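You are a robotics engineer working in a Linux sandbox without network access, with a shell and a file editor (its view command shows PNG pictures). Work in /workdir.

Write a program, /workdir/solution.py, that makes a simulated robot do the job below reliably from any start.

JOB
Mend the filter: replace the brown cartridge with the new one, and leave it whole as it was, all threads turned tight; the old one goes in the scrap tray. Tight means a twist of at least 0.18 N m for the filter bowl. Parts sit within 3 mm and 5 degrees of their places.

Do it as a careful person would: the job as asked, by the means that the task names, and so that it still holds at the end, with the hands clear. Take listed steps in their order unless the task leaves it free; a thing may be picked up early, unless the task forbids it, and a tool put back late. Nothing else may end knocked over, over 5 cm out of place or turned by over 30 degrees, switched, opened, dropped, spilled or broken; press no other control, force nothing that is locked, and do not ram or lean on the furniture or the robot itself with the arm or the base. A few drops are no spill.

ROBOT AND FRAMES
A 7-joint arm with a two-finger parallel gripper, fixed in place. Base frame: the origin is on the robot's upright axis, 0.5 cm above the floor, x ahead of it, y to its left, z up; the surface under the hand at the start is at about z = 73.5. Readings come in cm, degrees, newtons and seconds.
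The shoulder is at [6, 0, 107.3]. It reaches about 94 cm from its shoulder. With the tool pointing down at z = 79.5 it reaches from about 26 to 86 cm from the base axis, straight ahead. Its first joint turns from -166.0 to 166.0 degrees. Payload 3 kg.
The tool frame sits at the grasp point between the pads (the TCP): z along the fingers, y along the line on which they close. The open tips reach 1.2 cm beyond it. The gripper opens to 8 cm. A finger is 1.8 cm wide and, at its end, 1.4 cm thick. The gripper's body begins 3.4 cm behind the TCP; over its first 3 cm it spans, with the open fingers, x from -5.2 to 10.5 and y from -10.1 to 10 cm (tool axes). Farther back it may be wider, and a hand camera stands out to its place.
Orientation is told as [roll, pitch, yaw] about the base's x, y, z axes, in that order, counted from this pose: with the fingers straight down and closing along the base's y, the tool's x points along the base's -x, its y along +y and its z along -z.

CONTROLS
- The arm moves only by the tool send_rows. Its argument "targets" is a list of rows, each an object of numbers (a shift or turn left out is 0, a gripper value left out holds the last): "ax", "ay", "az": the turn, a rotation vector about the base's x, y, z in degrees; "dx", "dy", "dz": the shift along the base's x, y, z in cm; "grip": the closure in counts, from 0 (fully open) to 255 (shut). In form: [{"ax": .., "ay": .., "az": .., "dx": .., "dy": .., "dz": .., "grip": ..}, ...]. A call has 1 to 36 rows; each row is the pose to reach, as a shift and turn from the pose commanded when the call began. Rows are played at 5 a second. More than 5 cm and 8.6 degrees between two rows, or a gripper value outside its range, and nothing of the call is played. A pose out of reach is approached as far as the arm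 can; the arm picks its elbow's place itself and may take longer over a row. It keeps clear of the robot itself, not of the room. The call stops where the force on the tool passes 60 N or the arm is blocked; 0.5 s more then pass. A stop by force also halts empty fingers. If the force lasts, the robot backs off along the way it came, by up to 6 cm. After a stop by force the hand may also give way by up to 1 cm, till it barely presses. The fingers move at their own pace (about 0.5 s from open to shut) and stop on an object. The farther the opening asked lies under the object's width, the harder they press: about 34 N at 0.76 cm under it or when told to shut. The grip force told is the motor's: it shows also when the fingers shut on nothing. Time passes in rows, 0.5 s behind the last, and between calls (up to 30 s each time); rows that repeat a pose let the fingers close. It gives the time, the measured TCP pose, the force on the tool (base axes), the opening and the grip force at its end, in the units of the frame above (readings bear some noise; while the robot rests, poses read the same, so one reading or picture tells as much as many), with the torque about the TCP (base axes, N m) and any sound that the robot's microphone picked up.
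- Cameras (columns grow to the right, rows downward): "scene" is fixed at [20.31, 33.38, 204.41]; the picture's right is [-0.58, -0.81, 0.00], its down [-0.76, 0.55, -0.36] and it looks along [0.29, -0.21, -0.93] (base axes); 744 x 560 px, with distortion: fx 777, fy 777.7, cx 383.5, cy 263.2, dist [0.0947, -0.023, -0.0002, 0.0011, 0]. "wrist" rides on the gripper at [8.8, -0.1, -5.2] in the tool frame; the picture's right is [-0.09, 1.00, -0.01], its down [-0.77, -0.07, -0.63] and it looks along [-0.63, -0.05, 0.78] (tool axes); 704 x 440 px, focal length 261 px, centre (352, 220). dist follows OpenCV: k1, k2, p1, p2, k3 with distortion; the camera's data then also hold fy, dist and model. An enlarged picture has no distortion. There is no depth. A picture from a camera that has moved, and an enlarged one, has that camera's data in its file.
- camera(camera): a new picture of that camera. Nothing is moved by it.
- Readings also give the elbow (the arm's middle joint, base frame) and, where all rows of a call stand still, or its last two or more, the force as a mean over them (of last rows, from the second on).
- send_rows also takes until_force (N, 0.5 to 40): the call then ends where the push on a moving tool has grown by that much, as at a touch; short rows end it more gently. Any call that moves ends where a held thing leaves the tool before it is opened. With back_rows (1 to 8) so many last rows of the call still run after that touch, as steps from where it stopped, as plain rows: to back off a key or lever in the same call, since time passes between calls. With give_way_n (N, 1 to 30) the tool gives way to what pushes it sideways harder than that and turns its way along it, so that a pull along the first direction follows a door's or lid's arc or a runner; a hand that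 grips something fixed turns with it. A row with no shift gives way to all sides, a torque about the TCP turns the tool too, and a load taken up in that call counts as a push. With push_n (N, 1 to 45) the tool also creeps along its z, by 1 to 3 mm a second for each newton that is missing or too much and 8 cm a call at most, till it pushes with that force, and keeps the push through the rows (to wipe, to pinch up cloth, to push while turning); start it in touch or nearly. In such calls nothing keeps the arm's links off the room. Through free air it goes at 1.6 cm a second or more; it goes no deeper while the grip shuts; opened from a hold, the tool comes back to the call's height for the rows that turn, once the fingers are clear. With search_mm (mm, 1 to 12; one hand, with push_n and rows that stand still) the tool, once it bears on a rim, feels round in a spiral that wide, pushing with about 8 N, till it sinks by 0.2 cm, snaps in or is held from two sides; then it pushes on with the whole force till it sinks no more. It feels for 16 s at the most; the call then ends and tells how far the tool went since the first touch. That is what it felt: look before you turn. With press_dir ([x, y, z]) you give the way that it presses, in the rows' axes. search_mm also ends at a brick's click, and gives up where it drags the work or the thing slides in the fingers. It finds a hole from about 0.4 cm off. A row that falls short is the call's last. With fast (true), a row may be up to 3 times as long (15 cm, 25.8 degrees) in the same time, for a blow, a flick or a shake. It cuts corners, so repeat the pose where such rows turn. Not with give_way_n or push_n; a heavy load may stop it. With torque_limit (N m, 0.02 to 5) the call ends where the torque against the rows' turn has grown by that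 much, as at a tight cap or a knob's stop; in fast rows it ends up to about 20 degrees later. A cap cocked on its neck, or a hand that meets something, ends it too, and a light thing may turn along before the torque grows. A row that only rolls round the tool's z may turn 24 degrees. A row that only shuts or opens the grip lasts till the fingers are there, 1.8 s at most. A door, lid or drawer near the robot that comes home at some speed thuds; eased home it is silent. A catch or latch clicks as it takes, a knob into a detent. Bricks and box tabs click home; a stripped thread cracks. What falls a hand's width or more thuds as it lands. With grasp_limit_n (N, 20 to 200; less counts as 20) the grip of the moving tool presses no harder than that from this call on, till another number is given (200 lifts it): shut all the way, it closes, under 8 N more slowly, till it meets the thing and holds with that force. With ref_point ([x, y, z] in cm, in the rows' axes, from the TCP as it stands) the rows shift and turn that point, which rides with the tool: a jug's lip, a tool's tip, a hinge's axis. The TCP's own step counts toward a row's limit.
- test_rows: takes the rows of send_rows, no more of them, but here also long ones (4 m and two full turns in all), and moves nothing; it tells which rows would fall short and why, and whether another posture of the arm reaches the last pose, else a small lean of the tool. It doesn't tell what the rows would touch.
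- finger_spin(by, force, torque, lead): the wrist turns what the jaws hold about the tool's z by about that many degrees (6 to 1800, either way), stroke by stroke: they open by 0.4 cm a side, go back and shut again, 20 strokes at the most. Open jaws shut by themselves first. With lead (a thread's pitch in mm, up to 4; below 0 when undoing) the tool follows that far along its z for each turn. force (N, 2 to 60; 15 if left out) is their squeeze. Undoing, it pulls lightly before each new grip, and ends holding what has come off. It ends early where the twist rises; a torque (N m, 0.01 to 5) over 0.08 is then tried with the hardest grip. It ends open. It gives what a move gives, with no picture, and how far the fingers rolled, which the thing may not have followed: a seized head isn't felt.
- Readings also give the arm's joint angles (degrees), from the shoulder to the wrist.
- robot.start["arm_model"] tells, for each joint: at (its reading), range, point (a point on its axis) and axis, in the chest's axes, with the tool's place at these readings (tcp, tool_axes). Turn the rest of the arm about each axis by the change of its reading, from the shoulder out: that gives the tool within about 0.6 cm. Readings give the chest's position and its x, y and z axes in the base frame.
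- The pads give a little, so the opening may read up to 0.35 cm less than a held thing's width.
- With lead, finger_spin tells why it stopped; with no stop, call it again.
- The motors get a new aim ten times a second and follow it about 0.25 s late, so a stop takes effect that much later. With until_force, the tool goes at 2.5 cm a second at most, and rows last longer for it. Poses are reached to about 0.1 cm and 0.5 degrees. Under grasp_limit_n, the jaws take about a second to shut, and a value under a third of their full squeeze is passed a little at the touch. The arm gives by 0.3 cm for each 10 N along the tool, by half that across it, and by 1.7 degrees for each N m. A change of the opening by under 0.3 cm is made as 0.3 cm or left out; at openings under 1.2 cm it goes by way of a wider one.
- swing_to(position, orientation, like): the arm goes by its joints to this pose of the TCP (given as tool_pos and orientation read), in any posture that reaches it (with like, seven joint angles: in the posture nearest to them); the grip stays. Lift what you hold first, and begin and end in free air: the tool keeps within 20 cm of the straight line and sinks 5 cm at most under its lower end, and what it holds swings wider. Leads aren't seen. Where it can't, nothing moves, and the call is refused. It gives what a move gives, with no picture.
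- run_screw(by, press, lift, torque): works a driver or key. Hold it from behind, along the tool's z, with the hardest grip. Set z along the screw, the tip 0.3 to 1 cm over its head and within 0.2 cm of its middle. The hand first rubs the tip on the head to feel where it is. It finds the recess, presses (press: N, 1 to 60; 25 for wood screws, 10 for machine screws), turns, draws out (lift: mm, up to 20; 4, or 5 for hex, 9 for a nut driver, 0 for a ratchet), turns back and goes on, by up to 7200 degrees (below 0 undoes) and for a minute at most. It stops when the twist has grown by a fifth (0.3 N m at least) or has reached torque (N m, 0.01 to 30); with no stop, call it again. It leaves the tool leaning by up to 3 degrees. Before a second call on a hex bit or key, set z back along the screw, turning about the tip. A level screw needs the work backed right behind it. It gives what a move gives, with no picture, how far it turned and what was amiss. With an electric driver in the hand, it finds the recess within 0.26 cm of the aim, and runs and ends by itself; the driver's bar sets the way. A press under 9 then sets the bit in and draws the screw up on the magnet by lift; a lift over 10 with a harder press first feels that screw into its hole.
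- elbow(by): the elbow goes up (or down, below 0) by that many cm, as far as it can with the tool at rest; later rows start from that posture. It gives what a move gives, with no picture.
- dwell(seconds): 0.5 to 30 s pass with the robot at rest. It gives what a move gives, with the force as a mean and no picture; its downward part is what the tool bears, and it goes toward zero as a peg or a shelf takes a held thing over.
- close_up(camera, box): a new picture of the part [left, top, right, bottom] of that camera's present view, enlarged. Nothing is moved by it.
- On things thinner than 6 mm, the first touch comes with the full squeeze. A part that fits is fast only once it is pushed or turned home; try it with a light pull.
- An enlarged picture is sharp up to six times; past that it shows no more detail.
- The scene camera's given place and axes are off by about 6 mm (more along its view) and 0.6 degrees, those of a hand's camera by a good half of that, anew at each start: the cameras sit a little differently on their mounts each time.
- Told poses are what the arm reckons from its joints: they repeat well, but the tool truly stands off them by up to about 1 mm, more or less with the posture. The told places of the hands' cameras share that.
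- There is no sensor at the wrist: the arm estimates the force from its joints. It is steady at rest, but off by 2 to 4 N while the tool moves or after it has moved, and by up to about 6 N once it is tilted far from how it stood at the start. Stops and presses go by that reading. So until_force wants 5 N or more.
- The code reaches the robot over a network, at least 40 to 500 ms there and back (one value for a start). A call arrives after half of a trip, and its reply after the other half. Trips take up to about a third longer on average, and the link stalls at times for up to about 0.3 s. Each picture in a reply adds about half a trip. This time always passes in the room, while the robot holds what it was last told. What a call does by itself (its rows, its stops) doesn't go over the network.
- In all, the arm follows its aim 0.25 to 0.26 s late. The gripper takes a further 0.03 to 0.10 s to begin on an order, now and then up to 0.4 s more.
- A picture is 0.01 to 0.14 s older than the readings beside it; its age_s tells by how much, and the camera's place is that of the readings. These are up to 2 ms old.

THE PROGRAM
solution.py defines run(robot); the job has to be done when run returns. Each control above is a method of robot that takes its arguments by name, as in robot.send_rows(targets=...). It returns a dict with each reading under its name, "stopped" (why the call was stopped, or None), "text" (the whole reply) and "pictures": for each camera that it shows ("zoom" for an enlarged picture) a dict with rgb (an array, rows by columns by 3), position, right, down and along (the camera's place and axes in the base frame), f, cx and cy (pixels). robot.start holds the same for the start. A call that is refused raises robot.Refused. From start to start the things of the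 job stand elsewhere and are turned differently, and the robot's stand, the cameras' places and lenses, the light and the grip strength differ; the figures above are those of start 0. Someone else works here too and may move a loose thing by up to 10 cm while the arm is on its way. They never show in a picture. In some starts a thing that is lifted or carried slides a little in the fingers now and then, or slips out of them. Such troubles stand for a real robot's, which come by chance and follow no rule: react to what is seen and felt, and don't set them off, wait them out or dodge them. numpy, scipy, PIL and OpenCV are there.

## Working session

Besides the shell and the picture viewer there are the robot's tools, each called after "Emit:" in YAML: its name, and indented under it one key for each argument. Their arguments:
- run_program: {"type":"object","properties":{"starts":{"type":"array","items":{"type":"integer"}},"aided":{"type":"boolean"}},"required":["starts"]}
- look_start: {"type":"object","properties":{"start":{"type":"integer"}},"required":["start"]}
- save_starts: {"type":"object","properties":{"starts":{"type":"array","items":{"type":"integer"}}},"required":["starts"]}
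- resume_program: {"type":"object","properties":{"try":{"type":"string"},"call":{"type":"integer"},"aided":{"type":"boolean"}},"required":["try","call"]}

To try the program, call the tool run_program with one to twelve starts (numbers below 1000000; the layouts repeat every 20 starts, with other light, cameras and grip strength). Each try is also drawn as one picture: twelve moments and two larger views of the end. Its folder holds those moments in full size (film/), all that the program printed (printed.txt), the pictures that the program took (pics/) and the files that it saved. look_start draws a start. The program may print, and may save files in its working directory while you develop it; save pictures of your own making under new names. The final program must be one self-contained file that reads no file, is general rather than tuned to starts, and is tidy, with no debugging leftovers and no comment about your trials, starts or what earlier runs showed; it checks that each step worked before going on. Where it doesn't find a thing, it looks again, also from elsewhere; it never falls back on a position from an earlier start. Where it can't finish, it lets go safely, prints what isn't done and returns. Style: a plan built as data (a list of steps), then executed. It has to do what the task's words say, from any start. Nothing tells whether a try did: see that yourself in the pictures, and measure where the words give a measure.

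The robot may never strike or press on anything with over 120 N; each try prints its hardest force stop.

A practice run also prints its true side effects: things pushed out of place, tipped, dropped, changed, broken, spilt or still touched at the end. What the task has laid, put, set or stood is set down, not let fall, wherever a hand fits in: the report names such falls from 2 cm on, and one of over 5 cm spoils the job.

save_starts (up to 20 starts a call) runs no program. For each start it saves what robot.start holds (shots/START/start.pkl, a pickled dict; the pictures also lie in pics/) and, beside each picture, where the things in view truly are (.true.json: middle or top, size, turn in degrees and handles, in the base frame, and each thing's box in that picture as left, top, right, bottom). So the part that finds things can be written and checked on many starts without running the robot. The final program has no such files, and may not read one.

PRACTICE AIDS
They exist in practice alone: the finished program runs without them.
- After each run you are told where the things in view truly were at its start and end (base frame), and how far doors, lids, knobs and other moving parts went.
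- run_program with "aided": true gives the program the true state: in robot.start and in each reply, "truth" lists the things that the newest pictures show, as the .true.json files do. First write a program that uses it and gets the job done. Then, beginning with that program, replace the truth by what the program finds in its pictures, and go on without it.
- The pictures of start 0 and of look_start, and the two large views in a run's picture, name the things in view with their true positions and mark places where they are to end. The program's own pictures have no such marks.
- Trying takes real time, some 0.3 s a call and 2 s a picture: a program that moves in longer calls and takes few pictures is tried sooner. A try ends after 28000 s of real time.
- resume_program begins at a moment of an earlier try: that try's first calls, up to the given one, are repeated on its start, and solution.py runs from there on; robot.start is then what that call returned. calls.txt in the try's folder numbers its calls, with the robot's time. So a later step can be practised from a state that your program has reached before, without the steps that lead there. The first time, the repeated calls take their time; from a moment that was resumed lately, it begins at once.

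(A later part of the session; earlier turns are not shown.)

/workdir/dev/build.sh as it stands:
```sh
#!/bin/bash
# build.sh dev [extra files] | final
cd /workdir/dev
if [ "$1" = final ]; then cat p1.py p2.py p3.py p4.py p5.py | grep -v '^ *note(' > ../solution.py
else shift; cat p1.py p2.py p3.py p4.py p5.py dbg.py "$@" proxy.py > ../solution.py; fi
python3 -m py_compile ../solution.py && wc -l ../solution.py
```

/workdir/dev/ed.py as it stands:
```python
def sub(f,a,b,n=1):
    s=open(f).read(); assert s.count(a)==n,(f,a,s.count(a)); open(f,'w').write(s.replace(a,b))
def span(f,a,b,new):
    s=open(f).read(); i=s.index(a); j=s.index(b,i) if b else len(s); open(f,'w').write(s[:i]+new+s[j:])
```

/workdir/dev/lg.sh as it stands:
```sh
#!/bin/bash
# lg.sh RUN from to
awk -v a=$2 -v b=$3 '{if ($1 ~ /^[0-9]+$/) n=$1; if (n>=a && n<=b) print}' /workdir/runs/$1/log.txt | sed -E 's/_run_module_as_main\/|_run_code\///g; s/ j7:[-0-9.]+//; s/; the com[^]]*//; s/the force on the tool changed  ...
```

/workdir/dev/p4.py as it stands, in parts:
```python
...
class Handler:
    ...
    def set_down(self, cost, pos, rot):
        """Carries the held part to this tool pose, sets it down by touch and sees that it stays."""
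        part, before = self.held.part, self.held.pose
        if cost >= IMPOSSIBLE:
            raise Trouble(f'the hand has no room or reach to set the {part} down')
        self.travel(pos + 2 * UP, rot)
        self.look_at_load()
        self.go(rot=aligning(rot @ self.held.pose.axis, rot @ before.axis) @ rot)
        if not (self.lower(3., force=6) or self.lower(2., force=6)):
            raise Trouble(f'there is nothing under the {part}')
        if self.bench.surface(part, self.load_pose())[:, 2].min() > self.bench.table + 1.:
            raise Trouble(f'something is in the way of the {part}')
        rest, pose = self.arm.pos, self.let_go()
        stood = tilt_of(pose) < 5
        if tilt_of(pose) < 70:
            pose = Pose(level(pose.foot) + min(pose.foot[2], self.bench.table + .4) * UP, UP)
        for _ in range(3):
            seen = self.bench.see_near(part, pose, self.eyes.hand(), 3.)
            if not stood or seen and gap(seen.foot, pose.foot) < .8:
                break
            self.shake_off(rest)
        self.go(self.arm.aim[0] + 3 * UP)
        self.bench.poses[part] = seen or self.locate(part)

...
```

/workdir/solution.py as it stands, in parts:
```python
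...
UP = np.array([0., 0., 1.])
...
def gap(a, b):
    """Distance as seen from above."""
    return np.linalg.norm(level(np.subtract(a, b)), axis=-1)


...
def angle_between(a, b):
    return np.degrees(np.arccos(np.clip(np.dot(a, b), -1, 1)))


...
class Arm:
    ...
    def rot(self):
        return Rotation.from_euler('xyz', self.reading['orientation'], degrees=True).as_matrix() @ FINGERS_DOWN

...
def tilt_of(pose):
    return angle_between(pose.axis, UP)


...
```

```bash
cd /workdir && dev/lg.sh 045_start101 172 203 | cut -c1-210; echo; grep -c shake_off runs/039_*/log.txt runs/041_*/log.txt runs/045_*/log.txt | grep -v ':0'; echo; grep -E "^# (anywhere|pick|shift)" runs/045_start104/log.txt | cut -c1-170
```

```text
172 pick_up/grasp/grip  grasp=30 n=1 t339.0 [46.89,-43.02,77.32] [0.4,-15.1,-20.1] F[-0.6,0.7,0.0] Tz0.19 w3.83 g26.9 | N[49.4,-44.0,76.3] t90 y-113
173 install/pick_up  n=1 t340.1 [46.85,-42.98,79.26] [0.4,-15.1,-20.1] F[0.7,1.0,-0.3] Tz0.01 w3.83 g27.4 | N[49.3,-44.0,78.2] t90 y-113
174 pick_up/set_down/travel  n=26 t346.4 [53.01,-42.23,82.65] [0.7,83.6,-115.6] F[0.7,7.4,-0.2] Tz-0.21 w3.83 g26.7 | N[53.5,-40.9,80.1] t9 y-168
175 set_down/look_at_load/hand wrist | N[53.6,-40.9,80.1] t9 y-168
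# load N 0.8 P([53.58, -41.31, 76.51] t3.5 b-117) err [-0.13,-0.61,0.15] tt9
176 install/pick_up/set_down  n=1 t348.1 [53.03,-42.23,82.67] [1.3,83.5,-115.1] F[0.7,7.4,-0.1] Tz-0.2 w3.83 g27.8 | 
177 pick_up/set_down/lower  until=6 n=17 t351.5 [53.01,-42.26,80.91] [1.2,83.5,-115.2] F[-0.3,6.6,0.8] Tz-0.23 w3.83 g26.7 ['stopped in row 13: touch; the co'] | N[53.5,-40.9,78.3] t9 y-168
178 set_down/let_go/rise  n=1 t352.5 [53.01,-42.26,80.91] [1.2,83.5,-115.2] F[-0.2,6.4,0.5] Tz-0.23 w3.83 g27.5 | 
179 set_down/let_go/grip  grasp=30 n=2 t353.9 [53.01,-42.27,80.91] [1.3,83.5,-115.1] F[-0.1,6.3,0.4] Tz-0.22 w4.6 g0.0 | N[54.2,-39.7,78.1] t0 y-153
180 set_down/let_go/rise  n=1 t354.9 [53.01,-42.27,81.16] [1.2,83.5,-115.2] F[0.6,6.0,0.0] Tz-0.23 w4.6 g0.1 | 
181 set_down/let_go/grip  grasp=30 n=3 t356.6 [53.0,-42.26,81.2] [1.0,83.5,-115.4] F[-0.1,7.2,0.3] Tz-0.29 w7.3 g0.1 | 
182 pick_up/set_down/let_go  n=1 t357.6 [53.03,-42.25,82.62] [0.7,83.5,-115.7] F[-0.3,6.6,-0.2] Tz-0.36 w7.3 g0.0 | 
183 pick_up/set_down/hand wrist | 
# near N 0.93 P([54.09, -39.82, 74.29] t0.0 b0) err [-0.11,-0.12,-0.06] tt0
184 pick_up/set_down/shake_off  until=8 n=5 t360.1 [53.0,-42.25,80.88] [1.1,83.5,-115.3] F[-0.2,6.3,0.2] Tz-0.29 w7.3 g0.1 | 
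185 pick_up/set_down/shake_off  n=10 t361.8 [53.06,-42.14,80.46] [0.7,83.1,-103.6] F[-1.6,6.5,0.1] Tz-0.39 w7.3 g0.1 ['out of reach, approached as far as the arm can: row 4 (row 4: the arm is stretch'] | 
186 pick_up/set_down/shake_off  n=2 t363.2 [52.98,-42.23,82.62] [1.2,83.8,-115.4] F[-0.4,7.0,-0.5] Tz-0.42 w7.3 g0.0 | 
187 pick_up/set_down/hand wrist | 
# near N 0.92 P([54.08, -39.85, 74.29] t0.0 b0) err [-0.12,-0.15,-0.06] tt0
188 pick_up/set_down/shake_off  until=8 n=5 t365.6 [52.97,-42.29,80.98] [1.4,83.7,-115.1] F[-0.3,6.3,2.0] Tz-0.22 w7.3 g0.0 | 
189 pick_up/set_down/shake_off  n=10 t367.4 [52.91,-42.23,80.69] [1.2,83.6,-103.3] F[0.7,6.2,-0.3] Tz-0.12 w7.3 g0.0 ['out of reach, approached as far as the arm can: row 4 (row 4: the arm is stretch'] | 
190 pick_up/set_down/shake_off  n=2 t368.8 [52.92,-42.28,82.53] [3.7,83.5,-112.7] F[-1.3,8.2,0.2] Tz-0.54 w7.3 g0.1 | 
191 pick_up/set_down/hand wrist | 
# near N 0.91 P([54.09, -39.84, 74.32] t0.0 b0) err [-0.11,-0.14,-0.03] tt0
192 pick_up/set_down/shake_off  until=8 n=5 t371.2 [52.96,-42.26,80.87] [3.7,83.4,-112.5] F[1.7,6.4,0.9] Tz-0.02 w7.3 g0.0 | 
193 pick_up/set_down/shake_off  n=10 t373.1 [52.85,-42.19,80.33] [2.2,83.7,-102.4] F[-0.9,6.9,-0.6] Tz-0.3 w7.3 g0.0 ['out of reach, approached as far as the arm can: row 4 (row 4: the arm is stretch'] | 
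194 pick_up/set_down/shake_off  n=2 t374.5 [53.06,-42.22,82.7] [1.9,83.4,-114.2] F[-0.9,5.4,-0.4] Tz-0.32 w7.3 g0.1 | 
195 install/pick_up/set_down  n=2 t375.7 [53.01,-42.3,85.66] [2.0,83.2,-114.1] F[-0.6,7.0,-2.2] Tz-0.37 w7.3 g0.1 | 
# pick N 0.0 P([54.09, -39.84, 74.32] t0.0 b0) err [-0.11,-0.14,-0.03] tt0
196 pick_up/grasp/grip  grasp=30 n=1 t377.0 [53.01,-42.29,85.63] [2.0,83.3,-114.0] F[-0.6,7.0,-2.3] Tz-0.37 w7.3 g0.0 | 
197 pick_up/grasp/travel  n=25 t383.0 [54.1,-39.85,88.75] [-0.1,-0.3,-39.7] F[-1.2,1.9,-0.1] Tz0.02 w7.3 g0.0 | 
198 pick_up/grasp/travel  until=15 n=2 t385.6 [54.1,-39.84,84.44] [-0.1,-0.3,-39.7] F[-1.3,0.1,1.4] Tz0.16 w7.3 g0.1 | 
199 grasp/see_again/hand wrist | 
# near N 0.83 P([54.18, -39.74, 74.42] t0.0 b0) err [-0.02,-0.04,0.07] tt0
200 install/pick_up/grasp  n=1 t387.2 [54.17,-39.78,84.55] [-0.1,-0.3,-39.7] F[-0.7,0.2,0.8] Tz0.14 w7.3 g0.1 | 
201 install/pick_up/grasp  until=8 n=4 t389.6 [54.19,-39.76,80.52] [-0.1,-0.3,-39.7] F[-1.0,0.5,1.0] Tz0.22 w7.3 g0.1 | 
202 grasp/see_again/hand wrist | 
# near N 0.69 P([54.19, -39.75, 74.41] t0.0 b0) err [-0.01,-0.05,0.06] tt0
203 pick_up/grasp/grip  grasp=30 n=1 t392.4 [54.19,-39.76,80.55] [-0.1,-0.3,-39.7] F[-1.0,0.6,1.0] Tz0.2 w3.85 g27.8 | N[54.2,-39.7,78.1] t0 y-152

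runs/041_start57/log.txt:9
runs/045_start101/log.txt:9
runs/045_start109/log.txt:9

# anywhere new cartridge [0.34,0.75] P([74.08, 31.53, 73.95] t0.0 b0) err [0.08,0.13,0.05] tt0
# pick cartridge cover 6.94 P([62.87, 30.85, 84.79] t0.0 b0) err [-0.03,0.05,0.04] tt0
# pick brown cartridge 0.17 P([62.87, 30.85, 77.95] t0.0 b0) err [0.07,-0.05,0.05] tt0
# pick new cartridge 0.0 P([74.08, 31.53, 73.95] t0.0 b0) err [0.08,0.13,0.05] tt0
# anywhere new cartridge [0.02,0.23,0.61,0.16] P([80.92, 29.76, 76.67] t92.3 b123) err [0.63,0.43,0.72] tt90
# pick new cartridge inf P([76.73, 36.09, 76.37] t87.7 b-56) err [0.63,0.43,0.72] tt90
# anywhere new cartridge [0.02,0.22,0.52,0.15] P([80.62, 29.56, 75.86] t88.2 b121) err [0.41,0.29,0.18] tt90
# pick new cartridge inf P([76.58, 36.0, 76.13] t91.8 b-58) err [0.39,0.28,0.21] tt90
# anywhere new cartridge [0.01,0.22,0.44,0.16] P([58.79, 23.24, 75.62] t89.9 b122) err [-21.47,-6.07,-0.17] tt90
# anywhere new cartridge [0.03,0.29,0.43,0.1] P([82.26, 30.63, 76.45] t92.0 b123) err [1.95,1.28,0.52] tt90
# anywhere new cartridge [0.06,0.26,0.56,0.21] P([91.85, 21.34, 75.89] t92.5 b119) err [11.76,-7.87,-0.08] tt90
# pick new cartridge inf P([87.57, 27.78, 75.89] t87.5 b-60) err [11.27,-8.01,0.25] tt90
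# anywhere new cartridge [0.02,0.27,0.45,0.2] P([82.41, 30.75, 75.94] t87.7 b121) err [2.23,1.49,0.29] tt90
# anywhere new cartridge [0.03,0.28,0.41,0.1] P([57.7, 22.92, 75.99] t91.4 b121) err [-22.5,-6.36,0.09] tt90
# anywhere new cartridge [0.07,0.25,0.41,0.18] P([79.42, 28.65, 75.9] t91.4 b132) err [-1.37,-1.07,0.0] tt90
# anywhere new cartridge [0.01,0.26,0.49,0.18] P([27.12, 11.12, 75.99] t86.2 b122) err [-53.12,-18.19,0.44] tt90
# anywhere new cartridge [0.1,0.19,0.23,0.17] P([47.3, 41.61, 75.87] t89.8 b135) err [-33.64,11.75,0.08] tt90
# anywhere new cartridge [0.01,0.26,0.49,0.19] P([82.37, 30.69, 76.6] t95.5 b123) err [2.09,1.34,0.43] tt90
# anywhere new cartridge [0.04,0.2,0.31,0.24] P([82.94, 28.98, 75.98] t89.2 b91) err [4.64,0.28,0.23] tt90
# anywhere new cartridge [0.01,0.2,0.71,0.18] P([80.46, 29.52, 76.19] t89.5 b130) err [-0.2,-0.09,0.42] tt90
# pick new cartridge 64.33 P([75.54, 35.31, 76.25] t90.5 b-49) err [-0.2,-0.09,0.42] tt90
# anywhere new cartridge [0.04,0.22,0.79] P([71.24, 8.77, 75.4] t87.1 b72) err [0.47,0.09,-0.2] tt90
# pick new cartridge 18.23 P([70.88, 8.81, 75.89] t87.1 b72) err [0.11,0.13,0.28] tt90
# pick new cartridge 0.0 P([72.76, 13.25, 74.0] t0.0 b0) err [-0.04,-0.05,0.1] tt0
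# pick cartridge cover 0.0 P([57.82, 13.28, 73.94] t0.0 b0) err [0.02,-0.02,0.09] tt0
# pick filter bowl 0.0 P([47.86, 28.17, 73.95] t0.0 b0) err [-0.04,-0.03,0.15] tt0
```

```bash
cd /workdir && for r in 041_start57 045_start109; do n=$(grep shake_off runs/$r/log.txt | head -1 | cut -d' ' -f1); dev/lg.sh $r $((n-9)) $((n+11)) | cut -c1-200; echo; done
```

```text
92 set_down/look_at_load/hand wrist | 
# load C 0.59 P([64.57, 27.27, 76.23] t0.0 b-155) err [0.07,0.17,0.08] tt9
93 remove_cover/park/set_down  n=1 t186.0 [64.51,27.32,79.31] [0.0,0.1,24.7] F[-1.7,-0.1,0.4] Tz-0.04 w1.4 g30.4 | C[64.5,27.1,77.5] t8 y-54
94 park/set_down/lower  until=6 n=17 t189.3 [64.52,27.31,77.51] [0.0,0.1,24.7] F[-0.6,-0.6,0.9] Tz-0.09 w1.39 g29.9 ['stopped in row 13: touch; the co'] | C[64.5,27.1,75.7] t8 y-54
95 set_down/let_go/rise  n=1 t190.3 [64.52,27.3,77.51] [0.0,0.1,24.7] F[-0.6,-0.7,0.6] Tz-0.08 w1.39 g29.7 | 
96 set_down/let_go/grip  grasp=30 n=2 t191.7 [64.48,27.32,77.5] [0.1,0.2,24.7] F[0.1,-0.5,-0.1] Tz0.02 w2.09 g0.1 | C[64.3,27.5,75.6] t4 y-53
97 set_down/let_go/rise  n=1 t192.7 [64.46,27.3,77.77] [0.1,0.2,24.7] F[-0.1,-0.6,-1.0] Tz-0.04 w2.09 g0.0 | C[64.3,27.5,75.9] t4 y-53
98 set_down/let_go/grip  grasp=30 n=3 t194.3 [64.47,27.31,77.77] [0.1,0.2,24.7] F[-0.1,-0.5,-1.0] Tz-0.03 w4.79 g0.1 | C[63.8,27.7,75.4] t0 y-53
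99 park/set_down/let_go  n=1 t195.2 [64.44,27.3,79.2] [0.0,0.2,24.7] F[1.1,-1.0,-0.7] Tz0.05 w4.79 g0.0 | 
100 park/set_down/hand wrist | 
# near C 0.8 P([63.74, 27.69, 74.17] t0.0 b0) err [-0.06,-0.01,0.12] tt0
101 park/set_down/shake_off  until=8 n=5 t197.5 [64.44,27.3,77.48] [0.1,0.2,24.7] F[0.5,-1.0,0.8] Tz0.01 w4.79 g0.0 | 
102 park/set_down/shake_off  n=10 t200.3 [64.4,27.26,77.1] [0.1,0.2,24.9] F[-1.3,0.8,0.9] Tz0.01 w4.79 g0.1 | 
103 park/set_down/shake_off  n=2 t201.5 [64.43,27.3,79.14] [0.1,0.2,24.8] F[0.1,0.4,-0.2] Tz0.0 w4.79 g0.1 | 
104 park/set_down/hand wrist | 
# near C 0.79 P([63.77, 27.72, 74.17] t0.0 b0) err [-0.03,0.02,0.12] tt0
105 park/set_down/shake_off  until=8 n=5 t203.8 [64.5,27.32,77.54] [0.2,0.2,24.8] F[-0.1,-0.4,1.7] Tz0.12 w4.79 g0.0 | 
106 park/set_down/shake_off  n=10 t206.6 [64.47,27.38,77.14] [0.0,0.1,25.1] F[-0.8,-0.2,-0.5] Tz0.04 w4.79 g0.1 | 
107 park/set_down/shake_off  n=2 t207.8 [64.44,27.32,79.18] [0.0,0.1,25.0] F[0.0,0.0,-2.0] Tz0.09 w4.79 g0.0 | 
108 park/set_down/hand wrist | 
# near C 0.81 P([63.78, 27.7, 74.19] t0.0 b0) err [-0.02,-0.0,0.14] tt0
109 park/set_down/shake_off  until=8 n=5 t210.1 [64.48,27.3,77.48] [0.0,0.1,25.0] F[0.1,0.8,0.9] Tz0.14 w4.79 g0.1 | 
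110 park/set_down/shake_off  n=10 t212.8 [64.38,27.28,77.04] [0.1,0.1,24.8] F[-0.9,0.5,-0.7] Tz-0.11 w4.79 g0.1 | 
111 park/set_down/shake_off  n=2 t214.0 [64.4,27.3,79.15] [0.1,0.1,24.7] F[-0.3,-0.7,-0.5] Tz-0.04 w4.79 g0.2 | 
112 remove_cover/park/set_down  n=2 t215.2 [64.46,27.25,82.16] [0.1,0.1,24.7] F[-1.4,-0.9,-1.0] Tz0.0 w4.79 g0.1 | 
# pick O 0.0 P([54.51, 44.82, 78.45] t0.0 b0) err [-0.09,0.12,0.15] tt0

211 set_down/look_at_load/hand wrist | 
# load N 0.53 P([60.59, 24.53, 76.51] t0.9 b-50) err [1.42,-1.61,0.26] tt26
212 install/pick_up/set_down  n=1 t410.6 [60.97,24.06,81.98] [175.0,90.0,124.3] F[4.3,8.4,0.3] Tz0.62 w3.6 g26.0 | 
213 pick_up/set_down/lower  until=6 n=17 t414.1 [61.07,24.04,80.05] [174.1,89.9,123.4] F[3.4,9.4,1.8] Tz0.58 w3.6 g25.9 ['stopped in row 14: touch; the co'] | N[59.3,26.1,78.0] t26 y56
214 set_down/let_go/rise  n=1 t415.2 [61.07,24.04,80.05] [175.6,89.9,124.9] F[3.5,9.6,1.2] Tz0.56 w3.6 g26.1 | 
215 set_down/let_go/grip  grasp=30 n=2 t416.6 [61.08,24.04,80.05] [175.9,89.9,125.2] F[3.5,9.4,0.9] Tz0.56 w4.4 g0.0 | N[57.5,28.2,77.5] t0 y48
216 set_down/let_go/rise  n=1 t417.6 [61.07,24.04,80.26] [176.6,89.9,125.8] F[3.0,10.1,-0.4] Tz0.58 w4.4 g0.1 | 
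217 set_down/let_go/grip  grasp=30 n=3 t419.6 [61.07,24.05,80.27] [172.6,89.9,121.9] F[2.9,10.1,-0.4] Tz0.58 w7.1 g0.1 | 
218 pick_up/set_down/let_go  n=1 t420.8 [61.01,24.07,81.72] [178.2,90.0,127.5] F[3.6,9.6,-0.5] Tz0.55 w7.1 g0.1 | 
219 pick_up/set_down/hand wrist | 
# near N 0.25 P([58.68, 26.74, 74.24] t0.0 b0) err [1.18,-1.46,0.39] tt0
220 pick_up/set_down/shake_off  until=8 n=5 t423.1 [61.05,24.11,80.02] [170.5,89.9,119.8] F[4.8,9.0,1.5] Tz0.56 w7.1 g0.0 | 
221 pick_up/set_down/shake_off  n=10 t426.2 [61.02,24.16,79.65] [129.2,89.8,78.1] F[3.8,9.1,-0.1] Tz0.59 w7.1 g0.1 | 
222 pick_up/set_down/shake_off  n=2 t427.4 [61.02,24.05,81.72] [139.0,89.7,87.9] F[4.9,9.3,-1.1] Tz0.69 w7.1 g0.0 | 
223 pick_up/set_down/hand wrist | 
# near N 0.32 P([59.1, 26.84, 74.33] t0.0 b0) err [1.6,-1.36,0.48] tt0
224 pick_up/set_down/shake_off  until=8 n=5 t429.8 [61.01,24.09,79.98] [144.7,89.7,93.6] F[4.0,8.9,0.4] Tz0.65 w7.1 g0.0 | 
225 pick_up/set_down/shake_off  n=10 t432.9 [60.98,24.04,79.56] [86.1,90.0,35.1] F[4.8,10.7,0.5] Tz0.72 w7.1 g0.1 | 
226 pick_up/set_down/shake_off  n=2 t434.2 [61.02,24.07,81.77] [137.3,89.8,86.3] F[4.6,9.8,-0.2] Tz0.6 w7.1 g0.0 | 
227 pick_up/set_down/hand wrist | 
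# near N 0.27 P([58.58, 26.91, 74.17] t0.0 b0) err [1.08,-1.29,0.32] tt0
228 pick_up/set_down/shake_off  until=8 n=5 t436.6 [61.03,24.09,80.01] [147.0,89.8,96.0] F[4.2,9.7,1.5] Tz0.68 w7.1 g0.1 | 
229 pick_up/set_down/shake_off  n=10 t439.6 [60.97,24.13,79.61] [-156.4,89.8,152.4] F[5.1,8.8,1.9] Tz0.58 w7.1 g0.1 | 
230 pick_up/set_down/shake_off  n=2 t440.9 [61.05,24.09,81.71] [-161.6,89.8,147.7] F[5.3,8.9,0.0] Tz0.63 w7.1 g0.1 | 
231 install/pick_up/set_down  n=2 t442.1 [60.99,24.05,84.74] [-156.0,89.8,153.3] F[3.9,10.1,-1.7] Tz0.63 w7.1 g0.0 | 
```

```bash
cd /workdir/dev && cat > /tmp/e.py <<'EOF'
from ed import *
sub('p4.py','        stood = tilt_of(pose) < 5\n','        may_cling = tilt_of(pose) < 5 and angle_between(rot[:, 2], -UP) < 35\n')
sub('p4.py','if not stood or seen and gap(seen.foot, pose.foot) < .8:','if not may_cling or (seen and gap(seen.foot, pose.foot) < .8):')
EOF
PYTHONPATH=. python3 /tmp/e.py && ./build.sh final && cd .. && grep -nE "open\(|pickle|truth|note\b|SCENE" solution.py; awk 'length>118{print FNR": "length}' solution.py; python3 - <<'EOF'
import ast,re,collections,builtins,symtable
src=open('/workdir/solution.py').read(); t=ast.parse(src)
names=collections.Counter(re.findall(r'[A-Za-z_]\w*',src))
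for n in ast.walk(t):
    if isinstance(n,(ast.FunctionDef,ast.ClassDef)) and names[n.name]<2: print('unused def',n.name)
    if isinstance(n,ast.FunctionDef):
        st={x.id for x in ast.walk(n) if isinstance(x,ast.Name) and isinstance(x.ctx,ast.Store)}|{a.arg for a in n.args.args}
        u=st-{x.id for x in ast.walk(n) if isinstance(x,ast.Name) and isinstance(x.ctx,ast.Load)}-{'_','self'}
        if u: print('unused local',n.name,u)
g={}; exec(src,g)
def walk(s):
    for y in s.get_symbols():
        if y.is_global() and y.get_name() not in g and not hasattr(builtins,y.get_name()): print('undefined',y.get_name())
    for c in s.get_children(): walk(c)
walk(symtable.symtable(src,'s','exec')); print('checked')
EOF
```

```text
1607 ../solution.py
checked
```

Emit:
run_program:
  starts: [300,321,342,363,384,405,426,447,468,489]

```text
start 300: the program ran to its end; ended at 493 s after 280 calls; force stops 0; side effects: none; picture: runs/046_start300/film.png
truly, at the start (base frame, cm): new cartridge middle [70.5, -9.7, 77.0], turned -154.0 degrees; cartridge cover middle [64.8, 6.4, 84.6], turned -77.0 degrees; filter bowl middle [64.8, 6.4, 82.6], turned -77.0 degrees; brown cartridge middle [64.8, 6.4, 80.7], turned -77.0 degrees; scrap tray top [57.8, 31.0, 73.9], turned -89.0 degrees; scrap tray middle [57.8, 31.0, 75.2], turned -89.0 degrees
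truly, at the end (base frame, cm): new cartridge middle [64.9, 6.4, 80.7], turned -124.0 degrees; cartridge cover middle [64.8, 6.4, 84.6], turned -73.0 degrees; filter bowl middle [64.8, 6.4, 82.6], turned -151.0 degrees; brown cartridge middle [57.9, 31.0, 77.4], turned -67.0 degrees; scrap tray top [57.8, 31.0, 73.9], turned -89.0 degrees; scrap tray middle [57.8, 31.0, 75.2], turned -89.0 degrees
Trying to unscrew the bowl and stand it aside: the filter bowl slipped out of the fingers.
The filter is mended.

start 321: the program ran to its end; ended at 496 s after 286 calls; force stops 0; side effects: none; picture: runs/046_start321/film.png
truly, at the start (base frame, cm): new cartridge middle [49.5, -44.3, 78.1], turned -69.0 degrees; cartridge cover middle [58.4, -24.1, 86.2], turned -104.0 degrees; filter bowl middle [58.4, -24.1, 84.2], turned -104.0 degrees; brown cartridge middle [58.4, -24.1, 82.1], turned -104.0 degrees; scrap tray top [61.7, 0.4, 74.8], turned -117.0 degrees
truly, at the end (base frame, cm): new cartridge middle [58.4, -24.1, 82.1], turned -63.0 degrees; cartridge cover middle [58.3, -24.1, 86.2], turned -159.0 degrees; filter bowl middle [58.4, -24.1, 84.2], turned -57.0 degrees; brown cartridge middle [62.1, 0.5, 78.5], turned -68.0 degrees; scrap tray top [61.7, 0.4, 74.8], turned -117.0 degrees; scrap tray middle [61.7, 0.4, 76.2], turned -117.0 degrees
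Trying to put the cover back on: the cartridge cover is not where it was.
The filter is mended.

start 342: the program ran to its end; ended at 474 s after 283 calls; force stops 0; side effects: none; picture: runs/046_start342/film.png
truly, at the start (base frame, cm): new cartridge middle [67.5, 19.5, 78.2], turned -11.0 degrees; cartridge cover middle [60.3, 43.8, 85.8], turned -50.0 degrees; filter bowl middle [60.3, 43.8, 83.9], turned -50.0 degrees; brown cartridge middle [60.3, 43.8, 81.9], turned -50.0 degrees; scrap tray top [43.0, 61.1, 75.1], turned -59.0 degrees
truly, at the end (base frame, cm): new cartridge middle [60.4, 43.8, 81.9], turned -5.0 degrees; cartridge cover middle [60.4, 43.8, 85.8], turned 20.0 degrees; filter bowl middle [60.3, 43.8, 83.9], turned -108.0 degrees; brown cartridge middle [43.0, 61.2, 78.6], turned -19.0 degrees; scrap tray top [43.0, 61.1, 75.1], turned -59.0 degrees; scrap tray middle [43.0, 61.1, 76.5], turned -59.0 degrees; leaflet middle [77.5, 59.2, 87.0], turned -51.0 degrees
Trying to put the cover back on: the cartridge cover is not where it was.
The filter is mended.

start 363: the program ran to its end; ended at 492 s after 265 calls; force stops 0; side effects: none; picture: runs/046_start363/film.png
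truly, at the start (base frame, cm): new cartridge middle [82.5, 7.2, 77.9], turned -119.0 degrees; cartridge cover middle [74.5, 24.0, 86.7], turned -55.0 degrees; filter bowl middle [74.5, 24.0, 84.4], turned -55.0 degrees; brown cartridge middle [74.5, 24.0, 82.2], turned -55.0 degrees; scrap tray top [62.8, 42.9, 74.3], turned -39.0 degrees
truly, at the end (base frame, cm): new cartridge middle [74.5, 24.0, 82.2], turned -75.0 degrees; cartridge cover middle [74.5, 24.0, 86.7], turned -55.0 degrees; filter bowl middle [74.5, 24.0, 84.4], turned -98.0 degrees; brown cartridge middle [62.7, 42.8, 78.3], turned -57.0 degrees; scrap tray top [62.9, 42.9, 74.3], turned -39.0 degrees; scrap tray middle [62.9, 42.9, 75.6], turned -39.0 degrees; leaflet middle [94.3, 33.4, 87.1], turned -59.0 degrees
The filter is mended.

start 384: the program ran to its end; ended at 539 s after 314 calls; force stops 0; side effects: none; picture: runs/046_start384/film.png
truly, at the start (base frame, cm): new cartridge middle [74.0, 31.4, 77.7], turned 158.0 degrees; cartridge cover middle [62.8, 30.8, 86.0], turned -58.0 degrees; filter bowl middle [62.8, 30.8, 83.8], turned -58.0 degrees; brown cartridge middle [62.8, 30.8, 81.7], turned -58.0 degrees; scrap tray top [51.8, 51.1, 74.3], turned -56.0 degrees
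truly, at the end (base frame, cm): new cartridge middle [62.8, 30.8, 81.7], turned 177.0 degrees; cartridge cover middle [62.8, 30.9, 86.0], turned -76.0 degrees; filter bowl middle [62.8, 30.8, 83.8], turned 16.0 degrees; brown cartridge middle [51.6, 51.2, 76.2], turned -27.0 degrees; scrap tray top [51.8, 51.1, 74.3], turned -56.0 degrees; scrap tray middle [51.8, 51.1, 75.7], turned -56.0 degrees
Trying to put the brown cartridge in the scrap tray: the brown cartridge slipped out of the fingers.
Trying to put the cover back on: the cartridge cover is not where it was.
Trying to put the cover back on: the cartridge cover is not where it was.
The filter is mended.

start 405: the program ran to its end; ended at 465 s after 277 calls; force stops 0; side effects: none; picture: runs/046_start405/film.png
truly, at the start (base frame, cm): new cartridge middle [78.7, 23.2, 77.1], turned -103.0 degrees; cartridge cover middle [60.6, 36.7, 85.3], turned -41.0 degrees; filter bowl middle [60.6, 36.7, 83.2], turned -41.0 degrees; brown cartridge middle [60.6, 36.7, 81.1], turned -41.0 degrees; scrap tray top [40.0, 53.1, 73.8], turned -27.0 degrees
truly, at the end (base frame, cm): new cartridge middle [60.6, 36.7, 81.1], turned -57.0 degrees; cartridge cover middle [60.6, 36.8, 85.3], turned -11.0 degrees; filter bowl middle [60.6, 36.7, 83.2], turned -54.0 degrees; brown cartridge middle [40.1, 53.3, 77.5], turned -47.0 degrees; scrap tray top [40.0, 53.1, 73.8], turned -27.0 degrees; scrap tray middle [40.0, 53.1, 75.2], turned -27.0 degrees
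Trying to put the cover back on: the cartridge cover is not where it was.
The filter is mended.

start 426: the program ran to its end; ended at 481 s after 279 calls; force stops 0; side effects: none; picture: runs/046_start426/film.png
truly, at the start (base frame, cm): new cartridge middle [77.7, 6.2, 77.1], turned 1.0 degrees; cartridge cover middle [75.8, 27.3, 84.7], turned -54.0 degrees; filter bowl middle [75.8, 27.3, 82.8], turned -54.0 degrees; brown cartridge middle [75.8, 27.3, 80.8], turned -54.0 degrees; scrap tray top [60.6, 45.0, 74.1], turned -55.0 degrees
truly, at the end (base frame, cm): new cartridge middle [75.8, 27.4, 80.8], turned -13.0 degrees; cartridge cover middle [75.7, 27.4, 84.7], turned -55.0 degrees; filter bowl middle [75.8, 27.3, 82.8], turned -85.0 degrees; brown cartridge middle [60.6, 45.0, 77.5], turned -16.0 degrees; scrap tray top [60.7, 45.0, 74.1], turned -55.0 degrees; scrap tray middle [60.7, 45.0, 75.4], turned -55.0 degrees
The filter is mended.

start 447: the program ran to its end; ended at 508 s after 270 calls; force stops 0; side effects: none; picture: runs/046_start447/film.png
truly, at the start (base frame, cm): new cartridge middle [74.3, -1.4, 78.1], turned -101.0 degrees; cartridge cover middle [62.6, -3.6, 85.9], turned -90.0 degrees; filter bowl middle [62.6, -3.6, 83.9], turned -90.0 degrees; brown cartridge middle [62.6, -3.6, 81.9], turned -90.0 degrees; scrap tray top [63.4, 21.7, 74.9], turned -109.0 degrees
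truly, at the end (base frame, cm): new cartridge middle [62.6, -3.7, 81.9], turned -110.0 degrees; cartridge cover middle [62.6, -3.6, 85.9], turned -90.0 degrees; filter bowl middle [62.6, -3.6, 83.9], turned -16.0 degrees; brown cartridge middle [63.5, 21.8, 78.5], turned -51.0 degrees; scrap tray top [63.5, 21.7, 74.9], turned -109.0 degrees; scrap tray middle [63.5, 21.7, 76.3], turned -109.0 degrees
Trying to put the new cartridge in: the new cartridge is not where it was.
The filter is mended.

start 468: the program ran to its end; ended at 427 s after 245 calls; force stops 0; side effects: none; picture: runs/046_start468/film.png
truly, at the start (base frame, cm): new cartridge middle [78.6, 26.2, 77.5], turned -41.0 degrees; cartridge cover middle [66.5, 39.4, 86.0], turned -46.0 degrees; filter bowl middle [66.5, 39.4, 83.8], turned -46.0 degrees; brown cartridge middle [66.5, 39.4, 81.6], turned -46.0 degrees; scrap tray top [49.0, 55.9, 74.0], turned -47.0 degrees
truly, at the end (base frame, cm): new cartridge middle [66.6, 39.4, 81.6], turned -28.0 degrees; cartridge cover middle [66.6, 39.4, 86.0], turned -40.0 degrees; filter bowl middle [66.5, 39.4, 83.8], turned 25.0 degrees; brown cartridge middle [49.0, 55.9, 77.9], turned -10.0 degrees; scrap tray top [49.0, 55.9, 74.0], turned -47.0 degrees; scrap tray middle [49.0, 55.9, 75.3], turned -47.0 degrees
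The filter is mended.

start 489: the program ran to its end; ended at 618 s after 332 calls; force stops 0; side effects: none; picture: runs/046_start489/film.png
truly, at the start (base frame, cm): new cartridge middle [59.8, 27.1, 77.5], turned 118.0 degrees; cartridge cover middle [53.2, 42.0, 85.6], turned -46.0 degrees; filter bowl middle [53.2, 42.0, 83.5], turned -46.0 degrees; brown cartridge middle [53.2, 42.0, 81.5], turned -46.0 degrees; scrap tray top [35.9, 57.3, 74.2], turned -41.0 degrees
truly, at the end (base frame, cm): new cartridge middle [53.2, 42.0, 81.5], turned 118.0 degrees; cartridge cover middle [53.2, 42.0, 85.6], turned -45.0 degrees; filter bowl middle [53.2, 42.0, 83.5], turned 18.0 degrees; brown cartridge middle [35.3, 57.6, 76.2], turned -27.0 degrees; scrap tray top [35.2, 57.7, 74.2], turned -41.0 degrees; scrap tray middle [35.2, 57.7, 75.6], turned -41.0 degrees
Trying to put the brown cartridge in the scrap tray: the brown cartridge slipped out of the fingers.
The filter is mended.
```

Emit:
run_program:
  starts: [510,531,552,573,594,615,636,657,678,699]

```text
start 510: the program ran to its end; ended at 501 s after 299 calls; force stops 0; side effects: none; picture: runs/047_start510/film.png
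truly, at the start (base frame, cm): new cartridge middle [47.3, -48.2, 78.0], turned 79.0 degrees; cartridge cover middle [55.5, -30.3, 85.6], turned -101.0 degrees; filter bowl middle [55.5, -30.3, 83.6], turned -101.0 degrees; brown cartridge middle [55.5, -30.3, 81.7], turned -101.0 degrees; scrap tray top [61.0, -4.5, 74.9], turned -106.0 degrees
truly, at the end (base frame, cm): new cartridge middle [55.4, -30.4, 81.7], turned 134.0 degrees; cartridge cover middle [55.4, -30.4, 85.6], turned -107.0 degrees; filter bowl middle [55.5, -30.3, 83.6], turned -102.0 degrees; brown cartridge middle [61.3, -4.5, 78.4], turned -75.0 degrees; scrap tray top [61.0, -4.5, 74.9], turned -106.0 degrees; scrap tray middle [61.0, -4.5, 76.4], turned -106.0 degrees
Trying to put the new cartridge in: the new cartridge slipped out of the fingers.
The filter is mended.

start 531: the program ran to its end; ended at 511 s after 271 calls; force stops 0; side effects: none; picture: runs/047_start531/film.png
truly, at the start (base frame, cm): new cartridge middle [76.9, 25.5, 77.6], turned 123.0 degrees; cartridge cover middle [64.5, 37.2, 86.3], turned -45.0 degrees; filter bowl middle [64.5, 37.2, 84.0], turned -45.0 degrees; brown cartridge middle [64.5, 37.2, 81.8], turned -45.0 degrees; scrap tray top [45.2, 54.4, 74.0], turned -41.0 degrees
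truly, at the end (base frame, cm): new cartridge middle [64.5, 37.2, 81.8], turned 107.0 degrees; cartridge cover middle [64.5, 37.2, 86.3], turned -48.0 degrees; filter bowl middle [64.5, 37.2, 84.0], turned -5.0 degrees; brown cartridge middle [45.4, 54.5, 78.0], turned -23.0 degrees; scrap tray top [45.2, 54.4, 74.0], turned -41.0 degrees; scrap tray middle [45.2, 54.4, 75.3], turned -41.0 degrees; leaflet middle [74.5, 60.7, 86.0], turned -37.0 degrees
Trying to put the cover back on: the cartridge cover is not where it was.
The filter is mended.

start 552: the program ran to its end; ended at 482 s after 250 calls; force stops 0; side effects: none; picture: runs/047_start552/film.png
truly, at the start (base frame, cm): new cartridge middle [69.9, 39.2, 77.2], turned -1.0 degrees; cartridge cover middle [54.7, 54.2, 85.7], turned -42.0 degrees; filter bowl middle [54.7, 54.2, 83.5], turned -42.0 degrees; brown cartridge middle [54.7, 54.2, 81.4], turned -42.0 degrees; scrap tray top [36.3, 71.2, 73.8], turned -48.0 degrees
truly, at the end (base frame, cm): new cartridge middle [54.6, 54.2, 81.4], turned 31.0 degrees; cartridge cover middle [54.7, 54.3, 85.7], turned -42.0 degrees; filter bowl middle [54.7, 54.2, 83.5], turned -94.0 degrees; brown cartridge middle [36.3, 71.0, 77.6], turned -43.0 degrees; scrap tray top [36.3, 71.2, 73.8], turned -48.0 degrees; scrap tray middle [36.3, 71.2, 75.1], turned -48.0 degrees
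The filter is mended.

start 573: the program ran to its end; ended at 411 s after 250 calls; force stops 0; side effects: none; picture: runs/047_start573/film.png
truly, at the start (base frame, cm): new cartridge middle [53.9, -40.4, 78.0], turned 35.0 degrees; cartridge cover middle [63.8, -12.6, 86.3], turned -87.0 degrees; filter bowl middle [63.8, -12.6, 84.2], turned -87.0 degrees; brown cartridge middle [63.8, -12.6, 82.1], turned -87.0 degrees; scrap tray top [63.3, 9.6, 74.6], turned -74.0 degrees; scrap tray middle [63.3, 9.6, 75.9], turned -74.0 degrees
truly, at the end (base frame, cm): new cartridge middle [63.8, -12.6, 82.1], turned 62.0 degrees; cartridge cover middle [63.7, -12.6, 86.3], turned -87.0 degrees; filter bowl middle [63.8, -12.6, 84.2], turned -102.0 degrees; brown cartridge middle [63.4, 9.7, 78.4], turned -35.0 degrees; scrap tray top [63.3, 9.6, 74.6], turned -74.0 degrees; scrap tray middle [63.3, 9.6, 75.9], turned -74.0 degrees
The filter is mended.

start 594: the program ran to its end; ended at 457 s after 266 calls; force stops 0; side effects: none; picture: runs/047_start594/film.png
truly, at the start (base frame, cm): new cartridge middle [64.7, 14.8, 76.6], turned -9.0 degrees; cartridge cover middle [72.1, 28.0, 84.3], turned -53.0 degrees; filter bowl middle [72.1, 28.0, 82.3], turned -53.0 degrees; brown cartridge middle [72.1, 28.0, 80.3], turned -53.0 degrees; scrap tray top [56.6, 47.1, 73.5], turned -69.0 degrees; scrap tray middle [56.6, 47.1, 74.9], turned -69.0 degrees
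truly, at the end (base frame, cm): new cartridge middle [72.1, 28.0, 80.3], turned 20.0 degrees; cartridge cover middle [72.1, 28.0, 84.3], turned -53.0 degrees; filter bowl middle [72.1, 28.0, 82.3], turned -53.0 degrees; brown cartridge middle [56.8, 47.3, 77.0], turned -23.0 degrees; scrap tray top [56.7, 47.2, 73.5], turned -69.0 degrees; scrap tray middle [56.7, 47.2, 74.9], turned -69.0 degrees; leaflet middle [95.4, 31.9, 86.7], turned -44.0 degrees
The filter is mended.

start 615: the program ran to its end; ended at 477 s after 263 calls; force stops 0; side effects: none; picture: runs/047_start615/film.png
truly, at the start (base frame, cm): new cartridge middle [76.1, 41.3, 77.1], turned 136.0 degrees; cartridge cover middle [70.9, 34.0, 85.4], turned -49.0 degrees; filter bowl middle [70.9, 34.0, 83.3], turned -49.0 degrees; brown cartridge middle [70.9, 34.0, 81.1], turned -49.0 degrees; scrap tray top [53.1, 51.1, 73.7], turned -50.0 degrees
truly, at the end (base frame, cm): new cartridge middle [70.9, 34.0, 81.1], turned 128.0 degrees; cartridge cover middle [71.0, 34.0, 85.4], turned -54.0 degrees; filter bowl middle [70.9, 34.0, 83.3], turned 4.0 degrees; brown cartridge middle [53.2, 51.3, 77.5], turned -28.0 degrees; scrap tray top [53.1, 51.1, 73.7], turned -50.0 degrees; scrap tray middle [53.1, 51.1, 75.1], turned -50.0 degrees
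The filter is mended.

start 636: the program ran to its end; ended at 563 s after 301 calls; force stops 0; side effects: none; picture: runs/047_start636/film.png
truly, at the start (base frame, cm): new cartridge middle [63.1, 32.5, 77.4], turned 30.0 degrees; cartridge cover middle [53.3, 49.9, 85.4], turned -31.0 degrees; filter bowl middle [53.3, 49.9, 83.4], turned -31.0 degrees; brown cartridge middle [53.3, 49.9, 81.3], turned -31.0 degrees; scrap tray top [32.3, 61.3, 74.1], turned -46.0 degrees
truly, at the end (base frame, cm): new cartridge middle [53.3, 49.9, 81.3], turned 17.0 degrees; cartridge cover middle [53.3, 49.9, 85.4], turned -28.0 degrees; filter bowl middle [53.3, 49.9, 83.4], turned -18.0 degrees; brown cartridge middle [32.2, 61.2, 77.8], turned 9.0 degrees; scrap tray top [32.3, 61.3, 74.1], turned -46.0 degrees; scrap tray middle [32.3, 61.3, 75.4], turned -46.0 degrees; leaflet middle [69.8, 58.9, 87.1], turned -32.0 degrees
Trying to unscrew the bowl and stand it aside: the filter bowl slipped out of the fingers.
The filter is mended.

start 657: the program ran to its end; ended at 495 s after 250 calls; force stops 0; side effects: none; picture: runs/047_start657/film.png
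truly, at the start (base frame, cm): new cartridge middle [75.5, 36.0, 78.0], turned 114.0 degrees; cartridge cover middle [54.5, 44.8, 86.7], turned -39.0 degrees; filter bowl middle [54.5, 44.8, 84.5], turned -39.0 degrees; brown cartridge middle [54.5, 44.8, 82.3], turned -39.0 degrees; scrap tray top [34.0, 62.1, 74.4], turned -53.0 degrees
truly, at the end (base frame, cm): new cartridge middle [54.5, 44.7, 82.3], turned 129.0 degrees; cartridge cover middle [54.5, 44.8, 86.7], turned -38.0 degrees; filter bowl middle [54.5, 44.8, 84.5], turned -39.0 degrees; brown cartridge middle [34.0, 62.2, 78.4], turned -15.0 degrees; scrap tray top [34.0, 62.1, 74.4], turned -53.0 degrees; scrap tray middle [34.0, 62.1, 75.8], turned -53.0 degrees
The filter is mended.

start 678: the program ran to its end; ended at 435 s after 246 calls; force stops 0; side effects: none; picture: runs/047_start678/film.png
truly, at the start (base frame, cm): new cartridge middle [23.1, 76.7, 77.5], turned -173.0 degrees; cartridge cover middle [24.3, 65.8, 85.3], turned -11.0 degrees; filter bowl middle [24.3, 65.8, 83.3], turned -11.0 degrees; brown cartridge middle [24.3, 65.8, 81.3], turned -11.0 degrees; scrap tray top [1.0, 68.8, 74.4], turned -25.0 degrees; scrap tray middle [1.0, 68.8, 75.7], turned -25.0 degrees
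truly, at the end (base frame, cm): new cartridge middle [24.3, 65.8, 81.3], turned 169.0 degrees; cartridge cover middle [24.2, 65.8, 85.3], turned -7.0 degrees; filter bowl middle [24.3, 65.8, 83.3], turned 11.0 degrees; brown cartridge middle [0.9, 68.8, 77.9], turned 5.0 degrees; scrap tray top [1.0, 68.8, 74.4], turned -25.0 degrees; scrap tray middle [1.0, 68.8, 75.7], turned -25.0 degrees
The filter is mended.

start 699: the program ran to its end; ended at 509 s after 254 calls; force stops 0; side effects: none; picture: runs/047_start699/film.png
truly, at the start (base frame, cm): new cartridge middle [20.7, -77.1, 78.0], turned 96.0 degrees; cartridge cover middle [27.7, -63.4, 85.8], turned -144.0 degrees; filter bowl middle [27.7, -63.4, 83.8], turned -144.0 degrees; brown cartridge middle [27.7, -63.4, 81.8], turned -144.0 degrees; scrap tray top [47.5, -47.1, 74.8], turned -157.0 degrees; scrap tray middle [47.5, -47.1, 76.3], turned -157.0 degrees
truly, at the end (base frame, cm): new cartridge middle [27.8, -63.5, 81.8], turned 89.0 degrees; cartridge cover middle [27.8, -63.5, 85.8], turned -148.0 degrees; filter bowl middle [27.7, -63.4, 83.8], turned -112.0 degrees; brown cartridge middle [47.6, -47.2, 78.4], turned -101.0 degrees; scrap tray top [47.5, -47.1, 74.8], turned -157.0 degrees; scrap tray middle [47.5, -47.1, 76.3], turned -157.0 degrees
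Trying to put the cover back on: the cartridge cover is not where it was.
The filter is mended.
```

View /workdir/runs/046_start489/film.png

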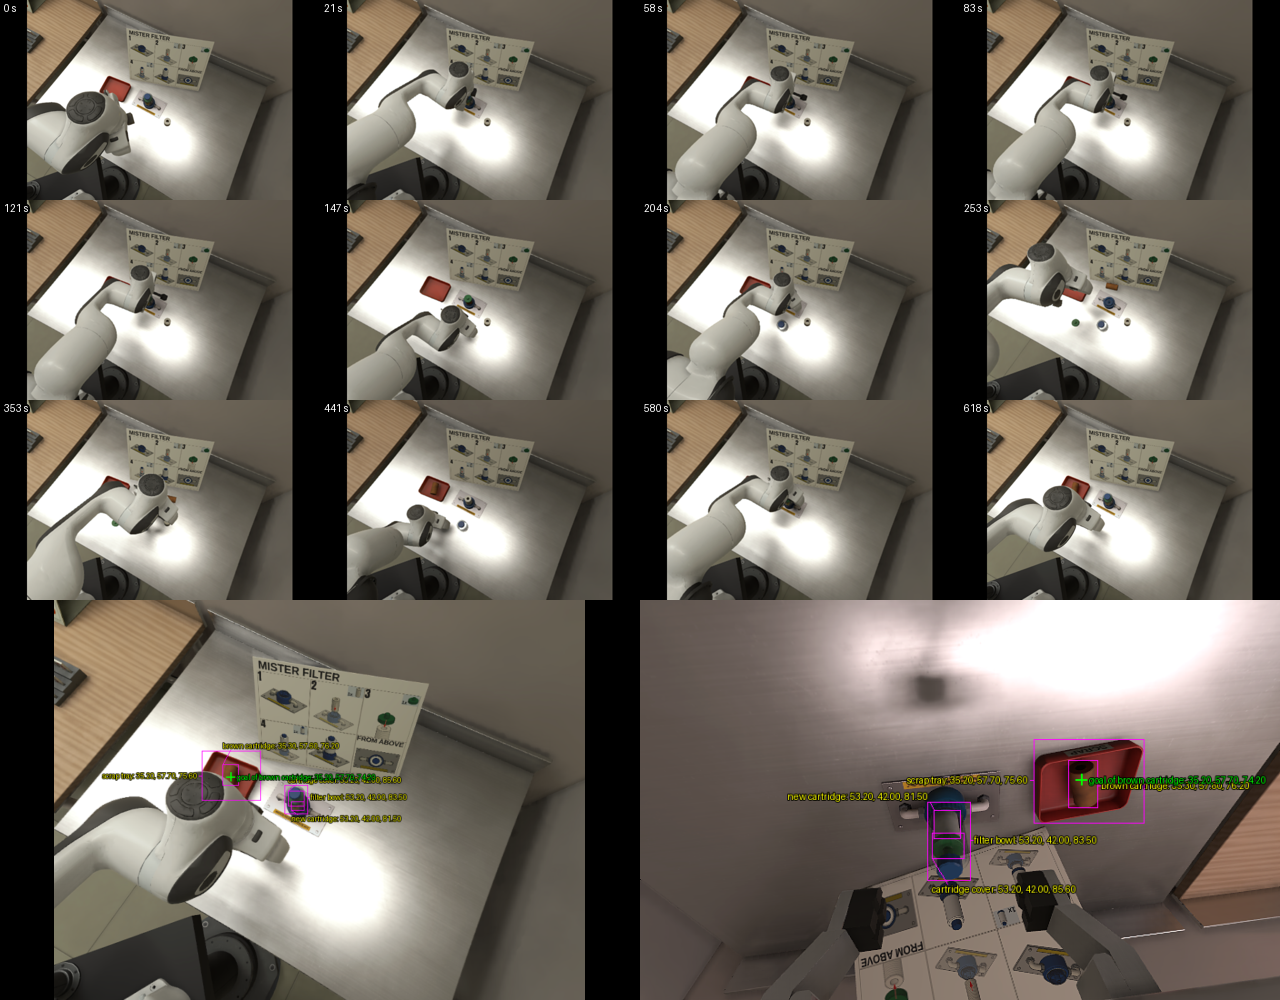

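View /workdir/runs/047_start510/film.png

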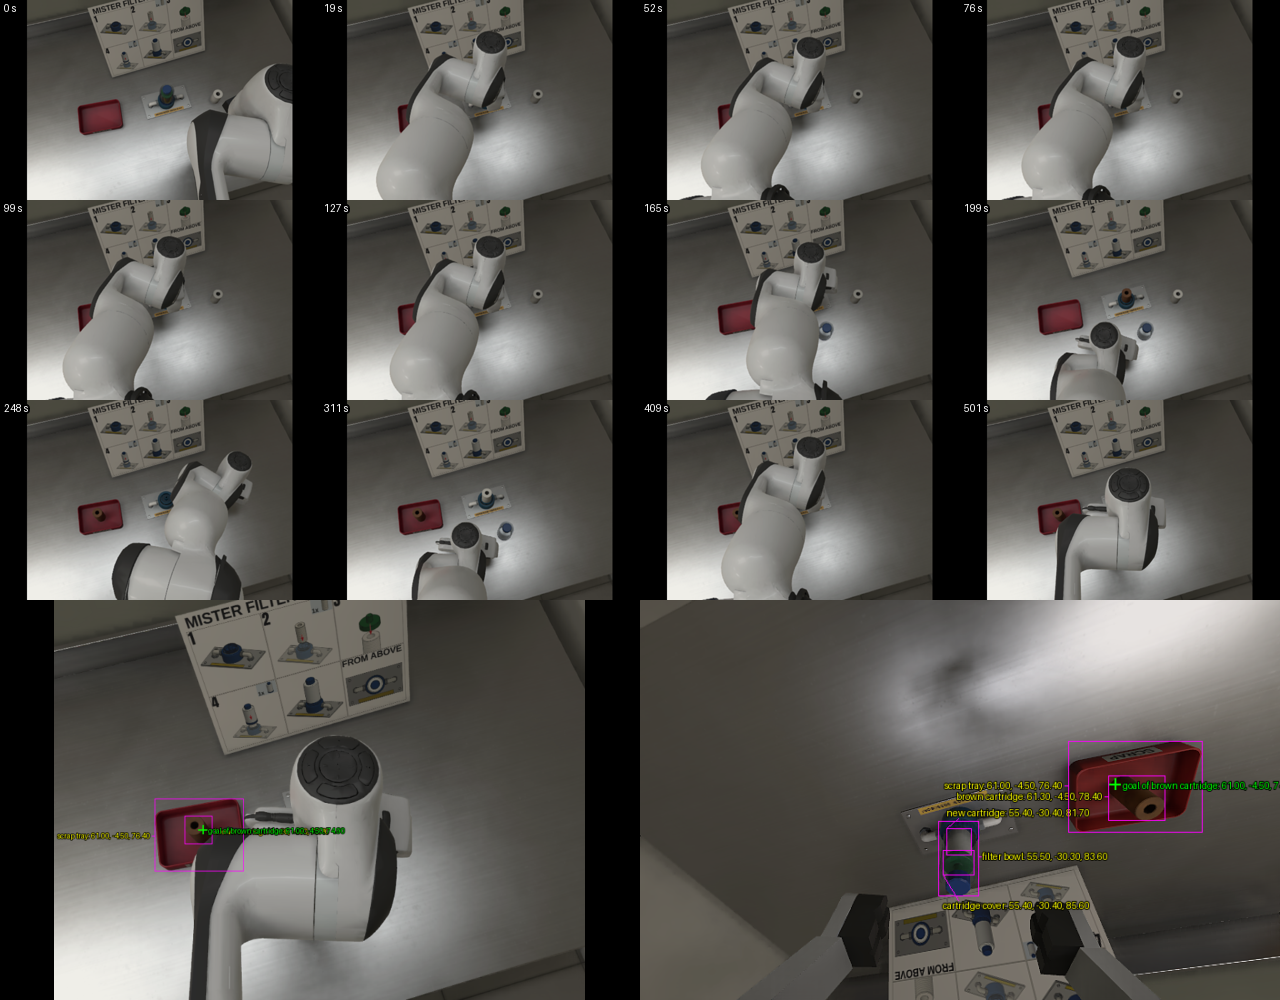

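```bash
cd /workdir && cmp solution.py runs/047_start699/solution.py && echo "solution.py is the tested file"; grep -l slipped runs/04[67]_*/printed.txt | wc -l; grep -l "not where" runs/04[67]_*/printed.txt | wc -l; grep -L "is mended" runs/04[67]_*/printed.txt | wc -l
```

```text
solution.py is the tested file
5
7
0
```

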